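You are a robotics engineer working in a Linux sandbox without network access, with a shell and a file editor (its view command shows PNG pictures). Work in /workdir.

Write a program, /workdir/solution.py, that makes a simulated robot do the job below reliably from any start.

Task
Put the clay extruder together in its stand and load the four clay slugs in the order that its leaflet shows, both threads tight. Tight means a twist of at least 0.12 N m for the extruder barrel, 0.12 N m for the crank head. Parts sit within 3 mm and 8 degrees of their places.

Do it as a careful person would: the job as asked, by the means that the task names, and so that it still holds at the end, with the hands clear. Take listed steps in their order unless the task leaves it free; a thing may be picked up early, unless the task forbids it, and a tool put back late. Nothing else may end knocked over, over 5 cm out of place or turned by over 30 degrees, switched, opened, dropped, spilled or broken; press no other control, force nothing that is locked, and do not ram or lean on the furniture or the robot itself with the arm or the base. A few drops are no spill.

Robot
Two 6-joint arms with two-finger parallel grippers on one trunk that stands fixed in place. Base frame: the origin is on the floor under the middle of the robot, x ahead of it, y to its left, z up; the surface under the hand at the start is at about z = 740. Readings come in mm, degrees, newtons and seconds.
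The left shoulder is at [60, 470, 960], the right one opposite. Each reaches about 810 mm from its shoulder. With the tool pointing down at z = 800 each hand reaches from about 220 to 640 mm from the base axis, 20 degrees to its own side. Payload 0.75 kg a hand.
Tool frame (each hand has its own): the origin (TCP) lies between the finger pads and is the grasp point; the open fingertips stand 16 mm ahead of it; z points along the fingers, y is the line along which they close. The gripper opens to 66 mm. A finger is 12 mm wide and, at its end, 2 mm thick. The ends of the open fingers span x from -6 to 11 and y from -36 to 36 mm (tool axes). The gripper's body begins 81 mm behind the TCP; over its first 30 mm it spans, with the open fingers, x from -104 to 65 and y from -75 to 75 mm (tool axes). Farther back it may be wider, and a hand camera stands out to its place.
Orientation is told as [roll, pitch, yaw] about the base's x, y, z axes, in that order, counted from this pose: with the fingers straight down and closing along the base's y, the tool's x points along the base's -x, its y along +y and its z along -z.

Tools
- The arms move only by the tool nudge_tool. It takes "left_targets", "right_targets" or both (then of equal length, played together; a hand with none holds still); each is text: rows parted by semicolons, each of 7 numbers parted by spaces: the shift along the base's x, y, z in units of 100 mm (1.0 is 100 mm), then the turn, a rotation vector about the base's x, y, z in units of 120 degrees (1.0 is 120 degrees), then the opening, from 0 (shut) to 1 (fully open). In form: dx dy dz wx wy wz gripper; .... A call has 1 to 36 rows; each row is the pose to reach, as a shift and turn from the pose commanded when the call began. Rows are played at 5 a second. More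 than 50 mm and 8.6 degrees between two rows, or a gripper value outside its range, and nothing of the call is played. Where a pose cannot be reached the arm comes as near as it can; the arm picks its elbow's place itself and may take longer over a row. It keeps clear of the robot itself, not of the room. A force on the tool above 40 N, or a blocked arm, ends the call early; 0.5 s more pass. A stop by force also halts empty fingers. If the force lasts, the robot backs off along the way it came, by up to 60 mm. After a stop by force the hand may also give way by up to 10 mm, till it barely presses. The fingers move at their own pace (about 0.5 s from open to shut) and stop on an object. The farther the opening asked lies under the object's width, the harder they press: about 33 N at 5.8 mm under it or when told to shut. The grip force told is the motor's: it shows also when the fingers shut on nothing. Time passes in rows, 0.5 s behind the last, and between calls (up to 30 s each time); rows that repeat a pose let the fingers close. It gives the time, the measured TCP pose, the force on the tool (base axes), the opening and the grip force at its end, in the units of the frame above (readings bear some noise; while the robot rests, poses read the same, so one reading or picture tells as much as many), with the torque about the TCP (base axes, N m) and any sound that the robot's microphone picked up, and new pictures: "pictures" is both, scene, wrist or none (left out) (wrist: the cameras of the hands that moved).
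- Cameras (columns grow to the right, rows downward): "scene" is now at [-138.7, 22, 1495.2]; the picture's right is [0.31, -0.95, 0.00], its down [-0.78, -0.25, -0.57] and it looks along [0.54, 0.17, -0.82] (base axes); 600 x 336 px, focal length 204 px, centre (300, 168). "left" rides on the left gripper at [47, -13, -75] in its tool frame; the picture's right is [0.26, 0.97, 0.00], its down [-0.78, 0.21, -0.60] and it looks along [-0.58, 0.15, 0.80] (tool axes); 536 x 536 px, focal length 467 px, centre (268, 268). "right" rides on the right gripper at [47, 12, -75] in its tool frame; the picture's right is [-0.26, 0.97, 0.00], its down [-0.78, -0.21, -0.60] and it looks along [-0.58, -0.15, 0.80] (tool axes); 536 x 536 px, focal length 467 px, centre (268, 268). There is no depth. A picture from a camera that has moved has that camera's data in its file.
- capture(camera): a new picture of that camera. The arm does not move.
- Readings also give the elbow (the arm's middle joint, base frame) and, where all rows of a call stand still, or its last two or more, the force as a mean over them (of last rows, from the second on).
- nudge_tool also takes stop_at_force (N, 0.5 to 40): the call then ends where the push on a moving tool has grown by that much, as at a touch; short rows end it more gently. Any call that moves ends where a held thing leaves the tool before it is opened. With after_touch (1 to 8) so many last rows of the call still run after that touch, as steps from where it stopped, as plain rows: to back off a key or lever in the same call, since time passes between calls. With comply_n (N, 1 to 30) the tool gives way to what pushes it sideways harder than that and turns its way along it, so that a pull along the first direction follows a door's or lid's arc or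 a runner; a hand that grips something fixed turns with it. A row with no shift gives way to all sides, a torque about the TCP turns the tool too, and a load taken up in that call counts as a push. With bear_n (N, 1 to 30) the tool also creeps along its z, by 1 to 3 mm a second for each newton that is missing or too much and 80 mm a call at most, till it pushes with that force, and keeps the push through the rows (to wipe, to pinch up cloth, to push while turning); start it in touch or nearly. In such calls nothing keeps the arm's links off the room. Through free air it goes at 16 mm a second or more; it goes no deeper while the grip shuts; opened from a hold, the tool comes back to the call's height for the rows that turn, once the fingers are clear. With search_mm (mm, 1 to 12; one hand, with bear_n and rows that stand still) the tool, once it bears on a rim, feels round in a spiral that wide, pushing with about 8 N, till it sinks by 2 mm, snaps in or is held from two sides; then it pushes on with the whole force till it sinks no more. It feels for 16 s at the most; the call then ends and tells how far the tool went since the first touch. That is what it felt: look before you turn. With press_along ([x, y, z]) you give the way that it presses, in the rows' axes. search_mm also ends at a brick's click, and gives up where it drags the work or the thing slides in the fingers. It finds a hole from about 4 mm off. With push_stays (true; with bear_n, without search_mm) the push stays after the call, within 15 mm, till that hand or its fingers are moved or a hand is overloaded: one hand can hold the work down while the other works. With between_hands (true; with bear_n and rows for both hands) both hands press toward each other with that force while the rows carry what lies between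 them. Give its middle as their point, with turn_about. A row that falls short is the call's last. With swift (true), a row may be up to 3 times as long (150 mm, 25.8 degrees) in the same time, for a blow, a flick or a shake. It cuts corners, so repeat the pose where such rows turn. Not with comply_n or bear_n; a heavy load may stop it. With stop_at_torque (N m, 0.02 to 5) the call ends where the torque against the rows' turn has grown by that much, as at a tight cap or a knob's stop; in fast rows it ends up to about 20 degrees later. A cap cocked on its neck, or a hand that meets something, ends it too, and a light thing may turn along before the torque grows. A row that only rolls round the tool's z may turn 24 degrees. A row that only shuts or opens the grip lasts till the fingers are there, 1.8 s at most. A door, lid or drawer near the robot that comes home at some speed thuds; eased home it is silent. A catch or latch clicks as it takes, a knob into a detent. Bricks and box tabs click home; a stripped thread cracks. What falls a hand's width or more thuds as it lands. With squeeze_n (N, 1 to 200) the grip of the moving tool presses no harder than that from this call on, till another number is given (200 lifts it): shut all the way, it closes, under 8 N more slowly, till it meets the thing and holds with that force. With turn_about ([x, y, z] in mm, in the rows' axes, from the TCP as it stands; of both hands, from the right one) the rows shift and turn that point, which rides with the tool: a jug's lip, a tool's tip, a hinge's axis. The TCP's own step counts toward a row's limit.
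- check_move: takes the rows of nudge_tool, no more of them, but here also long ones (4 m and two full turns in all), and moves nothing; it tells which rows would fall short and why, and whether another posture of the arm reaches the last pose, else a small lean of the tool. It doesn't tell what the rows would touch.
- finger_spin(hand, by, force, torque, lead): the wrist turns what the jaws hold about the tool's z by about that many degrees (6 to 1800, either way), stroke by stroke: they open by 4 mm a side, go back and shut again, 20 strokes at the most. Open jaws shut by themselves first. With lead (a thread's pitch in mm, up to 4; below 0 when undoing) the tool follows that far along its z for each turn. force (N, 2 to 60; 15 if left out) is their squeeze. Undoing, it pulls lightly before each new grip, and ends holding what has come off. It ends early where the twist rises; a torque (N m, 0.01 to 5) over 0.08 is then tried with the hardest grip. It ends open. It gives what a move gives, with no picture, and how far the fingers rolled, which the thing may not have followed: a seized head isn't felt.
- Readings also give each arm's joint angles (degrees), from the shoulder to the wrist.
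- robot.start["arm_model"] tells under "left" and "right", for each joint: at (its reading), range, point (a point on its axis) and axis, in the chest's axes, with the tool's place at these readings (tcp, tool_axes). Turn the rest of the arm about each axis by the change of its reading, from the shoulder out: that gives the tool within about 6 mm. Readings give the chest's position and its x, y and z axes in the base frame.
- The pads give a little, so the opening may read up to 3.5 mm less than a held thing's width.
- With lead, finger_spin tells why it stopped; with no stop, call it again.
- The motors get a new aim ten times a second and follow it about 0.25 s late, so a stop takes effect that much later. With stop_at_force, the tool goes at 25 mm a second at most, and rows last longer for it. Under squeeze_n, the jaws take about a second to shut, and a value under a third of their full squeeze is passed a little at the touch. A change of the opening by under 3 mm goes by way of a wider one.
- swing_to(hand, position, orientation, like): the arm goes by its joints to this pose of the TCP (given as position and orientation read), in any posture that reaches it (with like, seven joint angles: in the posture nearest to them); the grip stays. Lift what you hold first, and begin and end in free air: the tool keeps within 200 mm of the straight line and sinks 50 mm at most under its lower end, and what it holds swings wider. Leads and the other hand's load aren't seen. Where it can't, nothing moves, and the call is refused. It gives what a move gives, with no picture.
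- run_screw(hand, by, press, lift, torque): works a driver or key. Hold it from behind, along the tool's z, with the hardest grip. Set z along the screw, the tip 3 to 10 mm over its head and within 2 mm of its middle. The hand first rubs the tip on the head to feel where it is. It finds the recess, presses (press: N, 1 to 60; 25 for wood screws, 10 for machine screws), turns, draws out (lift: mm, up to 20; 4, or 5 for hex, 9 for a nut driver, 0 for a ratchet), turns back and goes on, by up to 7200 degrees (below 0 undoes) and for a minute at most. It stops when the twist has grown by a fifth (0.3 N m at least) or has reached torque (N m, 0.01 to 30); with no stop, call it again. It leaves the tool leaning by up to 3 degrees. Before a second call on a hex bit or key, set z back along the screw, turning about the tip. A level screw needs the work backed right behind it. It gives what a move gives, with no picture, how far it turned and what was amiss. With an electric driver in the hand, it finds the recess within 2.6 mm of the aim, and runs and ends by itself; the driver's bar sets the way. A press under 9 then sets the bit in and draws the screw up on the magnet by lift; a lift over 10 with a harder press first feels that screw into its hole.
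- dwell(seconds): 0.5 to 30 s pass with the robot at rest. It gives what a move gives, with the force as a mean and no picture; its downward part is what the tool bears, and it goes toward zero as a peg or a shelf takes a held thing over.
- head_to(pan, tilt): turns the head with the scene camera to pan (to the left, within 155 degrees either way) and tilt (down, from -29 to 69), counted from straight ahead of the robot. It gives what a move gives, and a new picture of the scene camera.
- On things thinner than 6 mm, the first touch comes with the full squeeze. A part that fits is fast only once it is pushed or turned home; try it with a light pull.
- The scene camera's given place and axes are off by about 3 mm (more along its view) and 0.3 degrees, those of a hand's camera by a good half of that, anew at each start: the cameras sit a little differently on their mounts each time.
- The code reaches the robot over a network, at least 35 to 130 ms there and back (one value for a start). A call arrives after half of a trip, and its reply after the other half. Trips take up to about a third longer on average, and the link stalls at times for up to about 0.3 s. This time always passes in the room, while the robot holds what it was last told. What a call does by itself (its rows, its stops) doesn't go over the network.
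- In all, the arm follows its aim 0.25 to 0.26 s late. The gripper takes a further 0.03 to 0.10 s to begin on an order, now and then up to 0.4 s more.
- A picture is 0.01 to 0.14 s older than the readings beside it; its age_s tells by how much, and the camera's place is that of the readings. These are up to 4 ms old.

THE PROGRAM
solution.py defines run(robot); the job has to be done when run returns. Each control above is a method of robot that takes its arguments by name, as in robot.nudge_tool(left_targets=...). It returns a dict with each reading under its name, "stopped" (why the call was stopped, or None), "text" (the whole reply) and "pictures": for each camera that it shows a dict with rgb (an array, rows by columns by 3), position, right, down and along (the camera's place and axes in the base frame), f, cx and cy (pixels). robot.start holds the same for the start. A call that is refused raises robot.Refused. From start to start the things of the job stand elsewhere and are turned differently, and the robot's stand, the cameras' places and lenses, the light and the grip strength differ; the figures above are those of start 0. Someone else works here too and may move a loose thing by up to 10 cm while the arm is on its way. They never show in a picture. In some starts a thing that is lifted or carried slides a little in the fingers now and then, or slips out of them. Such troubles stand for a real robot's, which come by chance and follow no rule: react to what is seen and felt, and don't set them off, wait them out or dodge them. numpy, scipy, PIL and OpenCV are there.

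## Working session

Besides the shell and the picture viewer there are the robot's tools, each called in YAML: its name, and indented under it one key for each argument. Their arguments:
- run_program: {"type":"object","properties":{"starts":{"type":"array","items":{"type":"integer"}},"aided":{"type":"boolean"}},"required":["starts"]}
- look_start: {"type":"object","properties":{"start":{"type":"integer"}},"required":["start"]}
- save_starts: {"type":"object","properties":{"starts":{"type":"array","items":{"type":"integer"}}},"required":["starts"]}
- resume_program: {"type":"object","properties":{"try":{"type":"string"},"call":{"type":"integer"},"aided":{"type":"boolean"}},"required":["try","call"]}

Start 0 reads:
clock: 0.0
left_position: [320.7, 150.4, 1045.5]
left_orientation: [0.4, 0.4, -0.1]
left_force: [0.3, -0.5, -0.3]
left_torque: [0.04, 0.06, 0.03]
left_opening: 65.8
left_grasp_force: 0.2
left_joint angles: [50.8, 10.8, 0.0, 78.9, 0.0, 90.9, 50.6]
left_elbow: [132.9, 378.3, 1242.4]
right_position: [333.3, -119.1, 982.6]
right_orientation: [-0.7, 0.4, 0.0]
right_force: [-0.3, -0.9, 0.6]
right_torque: [0.07, 0.0, -0.03]
right_opening: 66.1
right_grasp_force: 0.1
right_joint angles: [52.1, 18.3, 0.0, 80.1, 0.0, 82.4, 52.0]
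right_elbow: [151.2, -349.3, 1226.2]
chest position: [-0.1, -0.1, 960.2]
chest axes: [[1.0, 0.0, 0.0], [0.0, 1.0, 0.0], [0.0, 0.0, 1.0]]
head pan, tilt: [17.8, 55.4]
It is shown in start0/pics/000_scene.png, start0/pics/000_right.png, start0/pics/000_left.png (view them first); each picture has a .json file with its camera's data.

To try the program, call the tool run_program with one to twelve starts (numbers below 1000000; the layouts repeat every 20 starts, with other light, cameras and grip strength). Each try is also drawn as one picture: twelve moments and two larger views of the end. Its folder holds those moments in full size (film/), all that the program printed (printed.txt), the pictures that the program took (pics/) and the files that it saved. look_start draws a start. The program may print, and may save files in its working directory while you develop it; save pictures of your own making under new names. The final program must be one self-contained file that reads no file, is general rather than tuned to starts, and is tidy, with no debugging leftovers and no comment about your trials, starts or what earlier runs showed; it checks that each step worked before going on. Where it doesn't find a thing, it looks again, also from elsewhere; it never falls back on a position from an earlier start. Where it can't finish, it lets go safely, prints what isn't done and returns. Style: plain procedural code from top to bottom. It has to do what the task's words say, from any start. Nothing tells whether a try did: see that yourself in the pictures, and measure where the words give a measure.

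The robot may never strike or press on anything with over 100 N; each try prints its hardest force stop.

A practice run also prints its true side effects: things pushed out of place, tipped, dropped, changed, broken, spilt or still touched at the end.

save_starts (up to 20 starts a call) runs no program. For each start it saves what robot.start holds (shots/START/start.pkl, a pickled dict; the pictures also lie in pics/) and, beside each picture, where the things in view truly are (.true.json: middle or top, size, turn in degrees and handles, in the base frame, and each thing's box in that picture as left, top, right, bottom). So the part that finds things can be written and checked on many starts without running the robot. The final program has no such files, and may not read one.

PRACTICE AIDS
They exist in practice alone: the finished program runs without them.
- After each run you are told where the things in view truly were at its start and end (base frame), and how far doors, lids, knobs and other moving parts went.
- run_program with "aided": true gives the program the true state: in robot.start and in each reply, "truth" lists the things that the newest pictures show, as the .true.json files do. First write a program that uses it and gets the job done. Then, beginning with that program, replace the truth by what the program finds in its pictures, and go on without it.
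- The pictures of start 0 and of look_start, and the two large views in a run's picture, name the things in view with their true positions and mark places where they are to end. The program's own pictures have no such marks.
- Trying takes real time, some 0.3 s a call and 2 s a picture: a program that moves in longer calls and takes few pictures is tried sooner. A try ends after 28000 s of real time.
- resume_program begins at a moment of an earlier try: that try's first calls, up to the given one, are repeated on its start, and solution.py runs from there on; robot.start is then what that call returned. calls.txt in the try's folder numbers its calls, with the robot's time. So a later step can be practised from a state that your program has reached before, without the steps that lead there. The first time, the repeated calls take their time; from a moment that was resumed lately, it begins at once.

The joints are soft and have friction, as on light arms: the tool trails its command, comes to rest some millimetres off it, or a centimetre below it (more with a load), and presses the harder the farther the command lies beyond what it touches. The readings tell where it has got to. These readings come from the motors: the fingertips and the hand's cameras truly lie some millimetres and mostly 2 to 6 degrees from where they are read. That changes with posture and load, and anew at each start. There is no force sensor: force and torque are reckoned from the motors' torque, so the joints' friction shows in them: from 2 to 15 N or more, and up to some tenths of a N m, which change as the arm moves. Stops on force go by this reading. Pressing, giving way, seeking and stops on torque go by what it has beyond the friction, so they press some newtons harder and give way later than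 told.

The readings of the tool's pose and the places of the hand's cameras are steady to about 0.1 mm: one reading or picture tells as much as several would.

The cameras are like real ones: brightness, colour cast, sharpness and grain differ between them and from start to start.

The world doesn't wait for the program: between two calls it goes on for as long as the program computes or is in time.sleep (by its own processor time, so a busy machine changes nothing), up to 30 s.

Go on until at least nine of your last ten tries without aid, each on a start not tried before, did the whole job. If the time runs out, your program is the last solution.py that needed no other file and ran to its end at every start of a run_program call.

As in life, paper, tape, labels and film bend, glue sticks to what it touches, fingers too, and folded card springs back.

```bash
cd /workdir; ls -laR . | head -50; cat start0/pics/*.json; nproc; free -g; python3 -c "import cv2, scipy, numpy; print(cv2.__version__, scipy.__version__, numpy.__version__)"
```

```text
.:
total 16
drwxr-xr-x  4 agent agent 4096 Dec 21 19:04 .
drwxr-xr-x 22 root  root  4096 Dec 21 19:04 ..
drwxr-xr-x  2 agent agent 4096 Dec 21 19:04 pics
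drwxr-xr-x  3 agent agent 4096 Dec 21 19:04 start0

./pics:
total 8
drwxr-xr-x 2 agent agent 4096 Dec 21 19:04 .
drwxr-xr-x 4 agent agent 4096 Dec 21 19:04 ..

./start0:
total 12
drwxr-xr-x 3 agent agent 4096 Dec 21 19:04 .
drwxr-xr-x 4 agent agent 4096 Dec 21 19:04 ..
drwxr-xr-x 2 agent agent 4096 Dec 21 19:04 pics

./start0/pics:
total 1008
drwxr-xr-x 2 agent agent   4096 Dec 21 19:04 .
drwxr-xr-x 3 agent agent   4096 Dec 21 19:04 ..
-rw-r--r-- 1 agent agent    195 Jan  1  1970 000_left.json
-rw-r--r-- 1 agent agent 354845 Jan  1  1970 000_left.png
-rw-r--r-- 1 agent agent    199 Jan  1  1970 000_right.json
-rw-r--r-- 1 agent agent 353503 Jan  1  1970 000_right.png
-rw-r--r-- 1 agent agent    194 Jan  1  1970 000_scene.json
-rw-r--r-- 1 agent agent 296532 Jan  1  1970 000_scene.png
{"position": [274.9, 136.8, 1120.5], "right": [-0.2542, 0.9671, 0.008], "down": [0.7796, 0.2001, 0.5935], "along": [0.5723, 0.1571, -0.8048], "f": 467.4, "cx": 268.0, "cy": 268.0, "age_s": 0.136}{"position": [286.8, -105.2, 1058.8], "right": [0.2554, 0.9667, -0.0137], "down": [0.7802, -0.1977, 0.5934], "along": [0.5709, -0.1623, -0.8048], "f": 467.4, "cx": 268.0, "cy": 268.0, "age_s": 0.112}{"position": [-138.7, 22.0, 1495.2], "right": [0.306, -0.952, 0.0], "down": [-0.7833, -0.2517, -0.5684], "along": [0.5411, 0.1739, -0.8228], "f": 204.3, "cx": 300.0, "cy": 168.0, "age_s": 0.136}2
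               total        used        free      shared  buff/cache   available
Mem:               3           0           3           0           0           3
Swap:              0           0           0
4.12.0 1.16.1 2.3.5
```

View /workdir/start0/pics/000_scene.png

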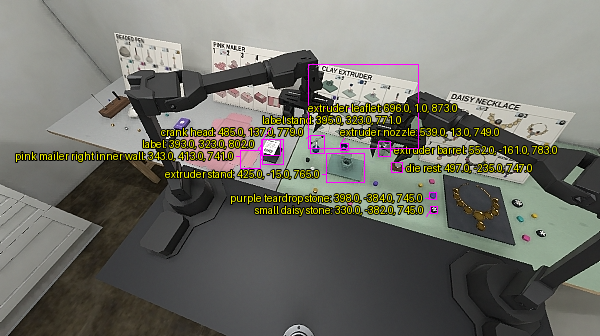

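View /workdir/start0/pics/000_right.png

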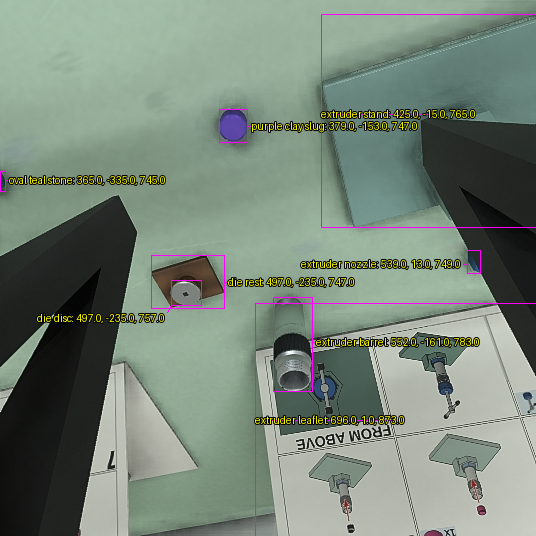

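View /workdir/start0/pics/000_left.png

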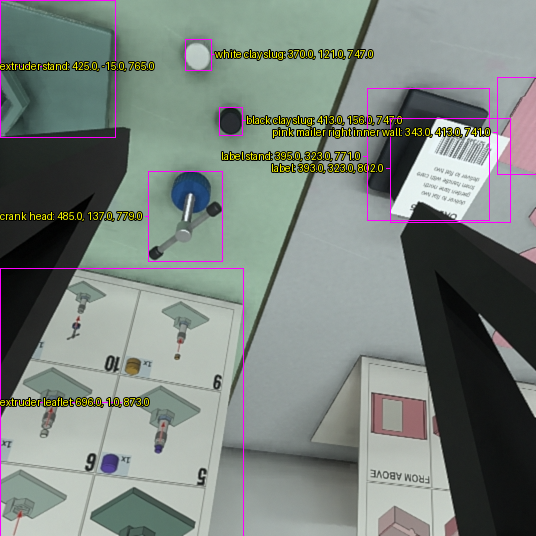

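save_starts:
  starts: [0,1,2,3,4,5,6,7,8,9,10,11,12,13,14,15,16,17,18,19]

```text
shots/0: start.pkl, pics/000_scene.true.json, pics/000_right.true.json, pics/000_left.true.json
shots/1: start.pkl, pics/000_scene.true.json, pics/000_right.true.json, pics/000_left.true.json
shots/2: start.pkl, pics/000_scene.true.json, pics/000_right.true.json, pics/000_left.true.json
shots/3: start.pkl, pics/000_scene.true.json, pics/000_right.true.json, pics/000_left.true.json
shots/4: start.pkl, pics/000_scene.true.json, pics/000_right.true.json, pics/000_left.true.json
shots/5: start.pkl, pics/000_scene.true.json, pics/000_right.true.json, pics/000_left.true.json
shots/6: start.pkl, pics/000_scene.true.json, pics/000_right.true.json, pics/000_left.true.json
shots/7: start.pkl, pics/000_scene.true.json, pics/000_right.true.json, pics/000_left.true.json
shots/8: start.pkl, pics/000_scene.true.json, pics/000_right.true.json, pics/000_left.true.json
shots/9: start.pkl, pics/000_scene.true.json, pics/000_right.true.json, pics/000_left.true.json
shots/10: start.pkl, pics/000_scene.true.json, pics/000_right.true.json, pics/000_left.true.json
shots/11: start.pkl, pics/000_scene.true.json, pics/000_right.true.json, pics/000_left.true.json
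shots/12: start.pkl, pics/000_scene.true.json, pics/000_right.true.json, pics/000_left.true.json
shots/13: start.pkl, pics/000_scene.true.json, pics/000_right.true.json, pics/000_left.true.json
shots/14: start.pkl, pics/000_scene.true.json, pics/000_right.true.json, pics/000_left.true.json
shots/15: start.pkl, pics/000_scene.true.json, pics/000_right.true.json, pics/000_left.true.json
shots/16: start.pkl, pics/000_scene.true.json, pics/000_right.true.json, pics/000_left.true.json
shots/17: start.pkl, pics/000_scene.true.json, pics/000_right.true.json, pics/000_left.true.json
shots/18: start.pkl, pics/000_scene.true.json, pics/000_right.true.json, pics/000_left.true.json
shots/19: start.pkl, pics/000_scene.true.json, pics/000_right.true.json, pics/000_left.true.json
```

```bash
cd /workdir; ls shots/0 shots/0/pics; cat shots/0/pics/000_scene.true.json; echo; cat shots/0/pics/000_right.true.json; echo; cat shots/0/pics/000_left.true.json; python3 -c "
import pickle
s=pickle.load(open('shots/0/start.pkl','rb'))
for k,v in s.items():
    if k=='pictures':
        for c,p in v.items(): print(c,{a:(b.shape if hasattr(b,'shape') and a=='rgb' else b) for a,b in p.items()})
    else: print(k,repr(v))
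"
```

```text
shots/0:
pics
start.pkl

shots/0/pics:
000_left.json
000_left.png
000_left.true.json
000_right.json
000_right.png
000_right.true.json
000_scene.json
000_scene.png
000_scene.true.json
{"time_s": 0.0, "things": [{"name": "extruder nozzle", "centre": [539.0, 13.0, 749.0], "size": [37.0, 32.0, 18.0], "yaw": 169.0, "tilt": 0, "foot_top_z": [740.0, 758.0], "box": [340, 143, 348, 150]}, {"name": "die disc", "centre": [497.0, -235.0, 757.0], "size": [25.0, 25.0, 4.0], "yaw": -88.0, "tilt": 0, "foot_top_z": [755.0, 759.0]}, {"name": "purple clay slug", "centre": [379.0, -153.0, 747.0], "size": [19.0, 19.0, 15.0], "yaw": -7.0, "tilt": 0, "foot_top_z": [740.0, 755.0]}, {"name": "white clay slug", "centre": [370.0, 121.0, 747.0], "size": [19.0, 19.0, 15.0], "yaw": -46.0, "tilt": 0, "foot_top_z": [740.0, 755.0]}, {"name": "black clay slug", "centre": [413.0, 156.0, 747.0], "size": [19.0, 19.0, 15.0], "yaw": -100.0, "tilt": 0, "foot_top_z": [740.0, 755.0]}, {"name": "extruder barrel", "centre": [552.0, -161.0, 783.0], "size": [28.0, 28.0, 85.0], "yaw": -97.0, "tilt": 0, "foot_top_z": [740.0, 825.0], "box": [378, 141, 390, 156]}, {"name": "crank head", "centre": [485.0, 137.0, 779.0], "size": [34.0, 74.0, 79.0], "yaw": 54.0, "tilt": 0, "foot_top_z": [740.0, 819.0], "box": [310, 135, 324, 153]}, {"name": "extruder stand", "centre": [425.0, -15.0, 765.0], "size": [150.0, 110.0, 51.0], "yaw": -90.0, "tilt": 0, "foot_top_z": [740.0, 791.0], "box": [326, 153, 364, 182]}, {"name": "label", "centre": [393.0, 323.0, 802.0], "size": [60.0, 80.0, 0.0], "yaw": -90.0, "tilt": 0, "foot_top_z": [802.0, 803.0], "box": [261, 139, 280, 155]}, {"name": "die rest", "centre": [497.0, -235.0, 747.0], "size": [50.0, 40.0, 15.0], "yaw": -88.0, "tilt": 0, "foot_top_z": [740.0, 755.0], "box": [391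, 162, 402, 172]}, {"name": "oval teal stone", "centre": [365.0, -335.0, 745.0], "size": [16.0, 23.0, 11.0], "yaw": -90.0, "tilt": 0, "foot_top_z": [740.0, 751.0]}, {"name": "label stand", "centre": [395.0, 323.0, 771.0], "size": [70.0, 90.0, 62.0], "yaw": -90.0, "tilt": 0, "foot_top_z": [740.0, 802.0], "box": [262, 139, 283, 164]}, {"name": "small daisy stone", "centre": [330.0, -382.0, 745.0], "size": [25.0, 25.0, 11.0], "yaw": -70.0, "tilt": 0, "foot_top_z": [740.0, 751.0], "box": [430, 206, 437, 213]}, {"name": "purple teardrop stone", "centre": [398.0, -384.0, 745.0], "size": [23.0, 30.0, 11.0], "yaw": -115.0, "tilt": 0, "foot_top_z": [740.0, 751.0], "box": [429, 192, 436, 199]}, {"name": "pink mailer right inner wall", "centre": [343.0, 413.0, 741.0], "handles": [[343.0, 392.0, 741.0]], "moves": "turns", "axis": [-1.0, 0.0, 0.0], "pivot": [343.0, 441.0, 741.0], "now": -0.0, "shut_open": [90.0, 0.0], "box": [240, 150, 260, 168]}, {"name": "extruder leaflet", "centre": [696.0, 1.0, 873.0], "size": [420.0, 193.0, 265.0], "yaw": -93.0, "tilt": 0, "foot_top_z": [740.0, 1005.0], "box": [308, 64, 418, 148]}]}
{"time_s": 0.0, "things": [{"name": "extruder nozzle", "centre": [539.0, 13.0, 749.0], "size": [37.0, 32.0, 18.0], "yaw": 169.0, "tilt": 0, "foot_top_z": [740.0, 758.0], "box": [467, 250, 480, 273]}, {"name": "die disc", "centre": [497.0, -235.0, 757.0], "size": [25.0, 25.0, 4.0], "yaw": -88.0, "tilt": 0, "foot_top_z": [755.0, 759.0], "box": [171, 280, 201, 305]}, {"name": "purple clay slug", "centre": [379.0, -153.0, 747.0], "size": [19.0, 19.0, 15.0], "yaw": -7.0, "tilt": 0, "foot_top_z": [740.0, 755.0], "box": [219, 109, 247, 142]}, {"name": "white clay slug", "centre": [370.0, 121.0, 747.0], "size": [19.0, 19.0, 15.0], "yaw": -46.0, "tilt": 0, "foot_top_z": [740.0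, 755.0]}, {"name": "black clay slug", "centre": [413.0, 156.0, 747.0], "size": [19.0, 19.0, 15.0], "yaw": -100.0, "tilt": 0, "foot_top_z": [740.0, 755.0]}, {"name": "extruder barrel", "centre": [552.0, -161.0, 783.0], "size": [28.0, 28.0, 85.0], "yaw": -97.0, "tilt": 0, "foot_top_z": [740.0, 825.0], "box": [273, 297, 312, 391]}, {"name": "crank head", "centre": [485.0, 137.0, 779.0], "size": [34.0, 74.0, 79.0], "yaw": 54.0, "tilt": 0, "foot_top_z": [740.0, 819.0]}, {"name": "extruder stand", "centre": [425.0, -15.0, 765.0], "size": [150.0, 110.0, 51.0], "yaw": -90.0, "tilt": 0, "foot_top_z": [740.0, 791.0], "box": [321, 14, 536, 227]}, {"name": "label", "centre": [393.0, 323.0, 802.0], "size": [60.0, 80.0, 0.0], "yaw": -90.0, "tilt": 0, "foot_top_z": [802.0, 803.0]}, {"name": "die rest", "centre": [497.0, -235.0, 747.0], "size": [50.0, 40.0, 15.0], "yaw": -88.0, "tilt": 0, "foot_top_z": [740.0, 755.0], "box": [151, 255, 224, 308]}, {"name": "oval teal stone", "centre": [365.0, -335.0, 745.0], "size": [16.0, 23.0, 11.0], "yaw": -90.0, "tilt": 0, "foot_top_z": [740.0, 751.0], "box": [0, 171, 5, 191]}, {"name": "label stand", "centre": [395.0, 323.0, 771.0], "size": [70.0, 90.0, 62.0], "yaw": -90.0, "tilt": 0, "foot_top_z": [740.0, 802.0]}, {"name": "small daisy stone", "centre": [330.0, -382.0, 745.0], "size": [25.0, 25.0, 11.0], "yaw": -70.0, "tilt": 0, "foot_top_z": [740.0, 751.0]}, {"name": "purple teardrop stone", "centre": [398.0, -384.0, 745.0], "size": [23.0, 30.0, 11.0], "yaw": -115.0, "tilt": 0, "foot_top_z": [740.0, 751.0]}, {"name": "pink mailer right inner wall", "centre": [343.0, 413.0, 741.0], "handles": [[343.0, 392.0, 741.0]], "moves": "turns", "axis": [-1.0, 0.0, 0.0], "pivot": [343.0, 441.0, 741.0], "now": -0.0, "shut_open": [90.0, 0.0]}, {"name": "extruder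 leaflet", "centre": [696.0, 1.0, 873.0], "size": [420.0, 193.0, 265.0], "yaw": -93.0, "tilt": 0, "foot_top_z": [740.0, 1005.0], "box": [255, 303, 536, 536]}]}
{"time_s": 0.0, "things": [{"name": "extruder nozzle", "centre": [539.0, 13.0, 749.0], "size": [37.0, 32.0, 18.0], "yaw": 169.0, "tilt": 0, "foot_top_z": [740.0, 758.0]}, {"name": "die disc", "centre": [497.0, -235.0, 757.0], "size": [25.0, 25.0, 4.0], "yaw": -88.0, "tilt": 0, "foot_top_z": [755.0, 759.0]}, {"name": "purple clay slug", "centre": [379.0, -153.0, 747.0], "size": [19.0, 19.0, 15.0], "yaw": -7.0, "tilt": 0, "foot_top_z": [740.0, 755.0]}, {"name": "white clay slug", "centre": [370.0, 121.0, 747.0], "size": [19.0, 19.0, 15.0], "yaw": -46.0, "tilt": 0, "foot_top_z": [740.0, 755.0], "box": [185, 39, 211, 70]}, {"name": "black clay slug", "centre": [413.0, 156.0, 747.0], "size": [19.0, 19.0, 15.0], "yaw": -100.0, "tilt": 0, "foot_top_z": [740.0, 755.0], "box": [219, 107, 242, 135]}, {"name": "extruder barrel", "centre": [552.0, -161.0, 783.0], "size": [28.0, 28.0, 85.0], "yaw": -97.0, "tilt": 0, "foot_top_z": [740.0, 825.0]}, {"name": "crank head", "centre": [485.0, 137.0, 779.0], "size": [34.0, 74.0, 79.0], "yaw": 54.0, "tilt": 0, "foot_top_z": [740.0, 819.0], "box": [148, 171, 222, 261]}, {"name": "extruder stand", "centre": [425.0, -15.0, 765.0], "size": [150.0, 110.0, 51.0], "yaw": -90.0, "tilt": 0, "foot_top_z": [740.0, 791.0], "box": [0, 0, 115, 137]}, {"name": "label", "centre": [393.0, 323.0, 802.0], "size": [60.0, 80.0, 0.0], "yaw": -90.0, "tilt": 0, "foot_top_z": [802.0, 803.0], "box": [390, 118, 510, 222]}, {"name": "die rest", "centre": [497.0, -235.0, 747.0], "size": [50.0, 40.0, 15.0], "yaw": -88.0, "tilt": 0, "foot_top_z": [740.0, 755.0]}, {"name": "oval teal stone", "centre": [365.0, -335.0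, 745.0], "size": [16.0, 23.0, 11.0], "yaw": -90.0, "tilt": 0, "foot_top_z": [740.0, 751.0]}, {"name": "label stand", "centre": [395.0, 323.0, 771.0], "size": [70.0, 90.0, 62.0], "yaw": -90.0, "tilt": 0, "foot_top_z": [740.0, 802.0], "box": [367, 88, 489, 220]}, {"name": "small daisy stone", "centre": [330.0, -382.0, 745.0], "size": [25.0, 25.0, 11.0], "yaw": -70.0, "tilt": 0, "foot_top_z": [740.0, 751.0]}, {"name": "purple teardrop stone", "centre": [398.0, -384.0, 745.0], "size": [23.0, 30.0, 11.0], "yaw": -115.0, "tilt": 0, "foot_top_z": [740.0, 751.0]}, {"name": "pink mailer right inner wall", "centre": [343.0, 413.0, 741.0], "handles": [[343.0, 392.0, 741.0]], "moves": "turns", "axis": [-1.0, 0.0, 0.0], "pivot": [343.0, 441.0, 741.0], "now": -0.0, "shut_open": [90.0, 0.0], "box": [497, 77, 536, 174]}, {"name": "extruder leaflet", "centre": [696.0, 1.0, 873.0], "size": [420.0, 193.0, 265.0], "yaw": -93.0, "tilt": 0, "foot_top_z": [740.0, 1005.0], "box": [0, 268, 243, 536]}]}stopped None
text 'clock: 0.0\nleft_position: [320.7, 150.4, 1045.5]\nleft_orientation: [0.4, 0.4, -0.1]\nleft_force: [0.3, -0.5, -0.3]\nleft_torque: [0.04, 0.06, 0.03]\nleft_opening: 65.8\nleft_grasp_force: 0.2\nleft_joint angles: [50.8, 10.8, 0.0, 78.9, 0.0, 90.9, 50.6]\nleft_elbow: [132.9, 378.3, 1242.4]\nright_position: [333.3, -119.1, 982.6]\nright_orientation: [-0.7, 0.4, 0.0]\nright_force: [-0.3, -0.9, 0.6]\nright_torque: [0.07, 0.0, -0.03]\nright_opening: 66.1\nright_grasp_force: 0.1\nright_joint angles: [52.1, 18.3, 0.0, 80.1, 0.0, 82.4, 52.0]\nright_elbow: [151.2, -349.3, 1226.2]\nchest position: [-0.1, -0.1, 960.2]\nchest axes: [[1.0, 0.0, 0.0], [0.0, 1.0, 0.0], [0.0, 0.0, 1.0]]\nhead pan, tilt: [17.8, 55.4]'
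clock 0.0
left_position [320.7, 150.4, 1045.5]
left_orientation [0.4, 0.4, -0.1]
left_force [0.3, -0.5, -0.3]
left_torque [0.04, 0.06, 0.03]
left_opening 65.8
left_grasp_force 0.2
left_joint angles [50.8, 10.8, 0.0, 78.9, 0.0, 90.9, 50.6]
left_elbow [132.9, 378.3, 1242.4]
right_position [333.3, -119.1, 982.6]
right_orientation [-0.7, 0.4, 0.0]
right_force [-0.3, -0.9, 0.6]
right_torque [0.07, 0.0, -0.03]
right_opening 66.1
right_grasp_force 0.1
right_joint angles [52.1, 18.3, 0.0, 80.1, 0.0, 82.4, 52.0]
right_elbow [151.2, -349.3, 1226.2]
chest position [-0.1, -0.1, 960.2]
chest axes [[1.0, 0.0, 0.0], [0.0, 1.0, 0.0], [0.0, 0.0, 1.0]]
head pan, tilt [17.8, 55.4]
scene {'position': array([-138.7,   22. , 1495.2]), 'right': array([ 0.306, -0.952,  0.   ]), 'down': array([-0.7833, -0.2517, -0.5684]), 'along': array([ 0.5411,  0.1739, -0.8228]), 'f': 204.3, 'cx': 300.0, 'cy': 168.0, 'age_s': 0.136, 'rgb': (336, 600, 3)}
right {'position': array([ 286.8, -105.2, 1058.8]), 'right': array([ 0.2554,  0.9667, -0.0137]), 'down': array([ 0.7802, -0.1977,  0.5934]), 'along': array([ 0.5709, -0.1623, -0.8048]), 'f': 467.4, 'cx': 268.0, 'cy': 268.0, 'age_s': 0.112, 'rgb': (536, 536, 3)}
left {'position': array([ 274.9,  136.8, 1120.5]), 'right': array([-0.2542,  0.9671,  0.008 ]), 'down': array([0.7796, 0.2001, 0.5935]), 'along': array([ 0.5723,  0.1571, -0.8048]), 'f': 467.4, 'cx': 268.0, 'cy': 268.0, 'age_s': 0.136, 'rgb': (536, 536, 3)}
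arm_model {'left': {'at': [50.77, 10.78, 0.0, 78.94, 0.05, 90.88, 50.64], 'range': [[-175.0, 175.0], [-104.0, 70.0], [0.0, 0.0], [2.0, 178.0], [-175.0, 175.0], [-105.0, 126.0], [-175.0, 175.0]], 'point': [[60.0, 470.0, -48.0], [60.0, 470.0, 0.0], [60.0, 470.0, 0.0], [132.5, 381.2, 283.6], [259.0, 226.3, 284.5], [322.2, 148.8, 285.0], [321.5, 149.6, 180.3]], 'axis': [[0.0, 0.0, -1.0], [0.7746, 0.6324, 0.0], [0.0, 0.0, 0.0], [0.7746, 0.6324, 0.0], [-0.6324, 0.7746, -0.0049], [0.7746, 0.6324, -0.0008], [0.0073, -0.0076, 0.9999]], 'slides': [False, False, False, False, False, False, False], 'tcp': [320.8, 150.3, 85.3], 'tool_axes': [[-1.0, 0.0014, 0.0065], [0.0015, 1.0, 0.0076], [-0.0065, 0.0076, -1.0]]}, 'right': {'at': [52.1, 18.31, 0.0, 80.09, -0.02, 82.42, 52.04], 'range': [[-175.0, 175.0], [-104.0, 70.0], [0.0, 0.0], [2.0, 178.0], [-175.0, 175.0], [-105.0, 126.0], [-175.0, 175.0]], 'point': [[60.0, -470.0, -48.1], [60.0, -470.0, 0.0], [60.0, -470.0, 0.0], [152.6, -351.0, 266.1], [274.1, -194.9, 236.9], [334.9, -116.8, 222.3], [334.0, -118.0, 117.6]], 'axis': [[0.0, 0.0, 1.0], [-0.7891, 0.6142, 0.0], [0.0, 0.0, 0.0], [-0.7891, 0.6142, 0.0], [0.6076, 0.7807, -0.146], [-0.7892, 0.6142, -0.0003], [-0.0086, -0.0114, -0.9999]], 'slides': [False, False, False, False, False, False, False], 'tcp': [333.3, -119.1, 22.6], 'tool_axes': [[-1.0, -0.0003, 0.0078], [-0.0004, 0.9999, -0.0114], [-0.0078, -0.0114, -0.9999]]}}
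```

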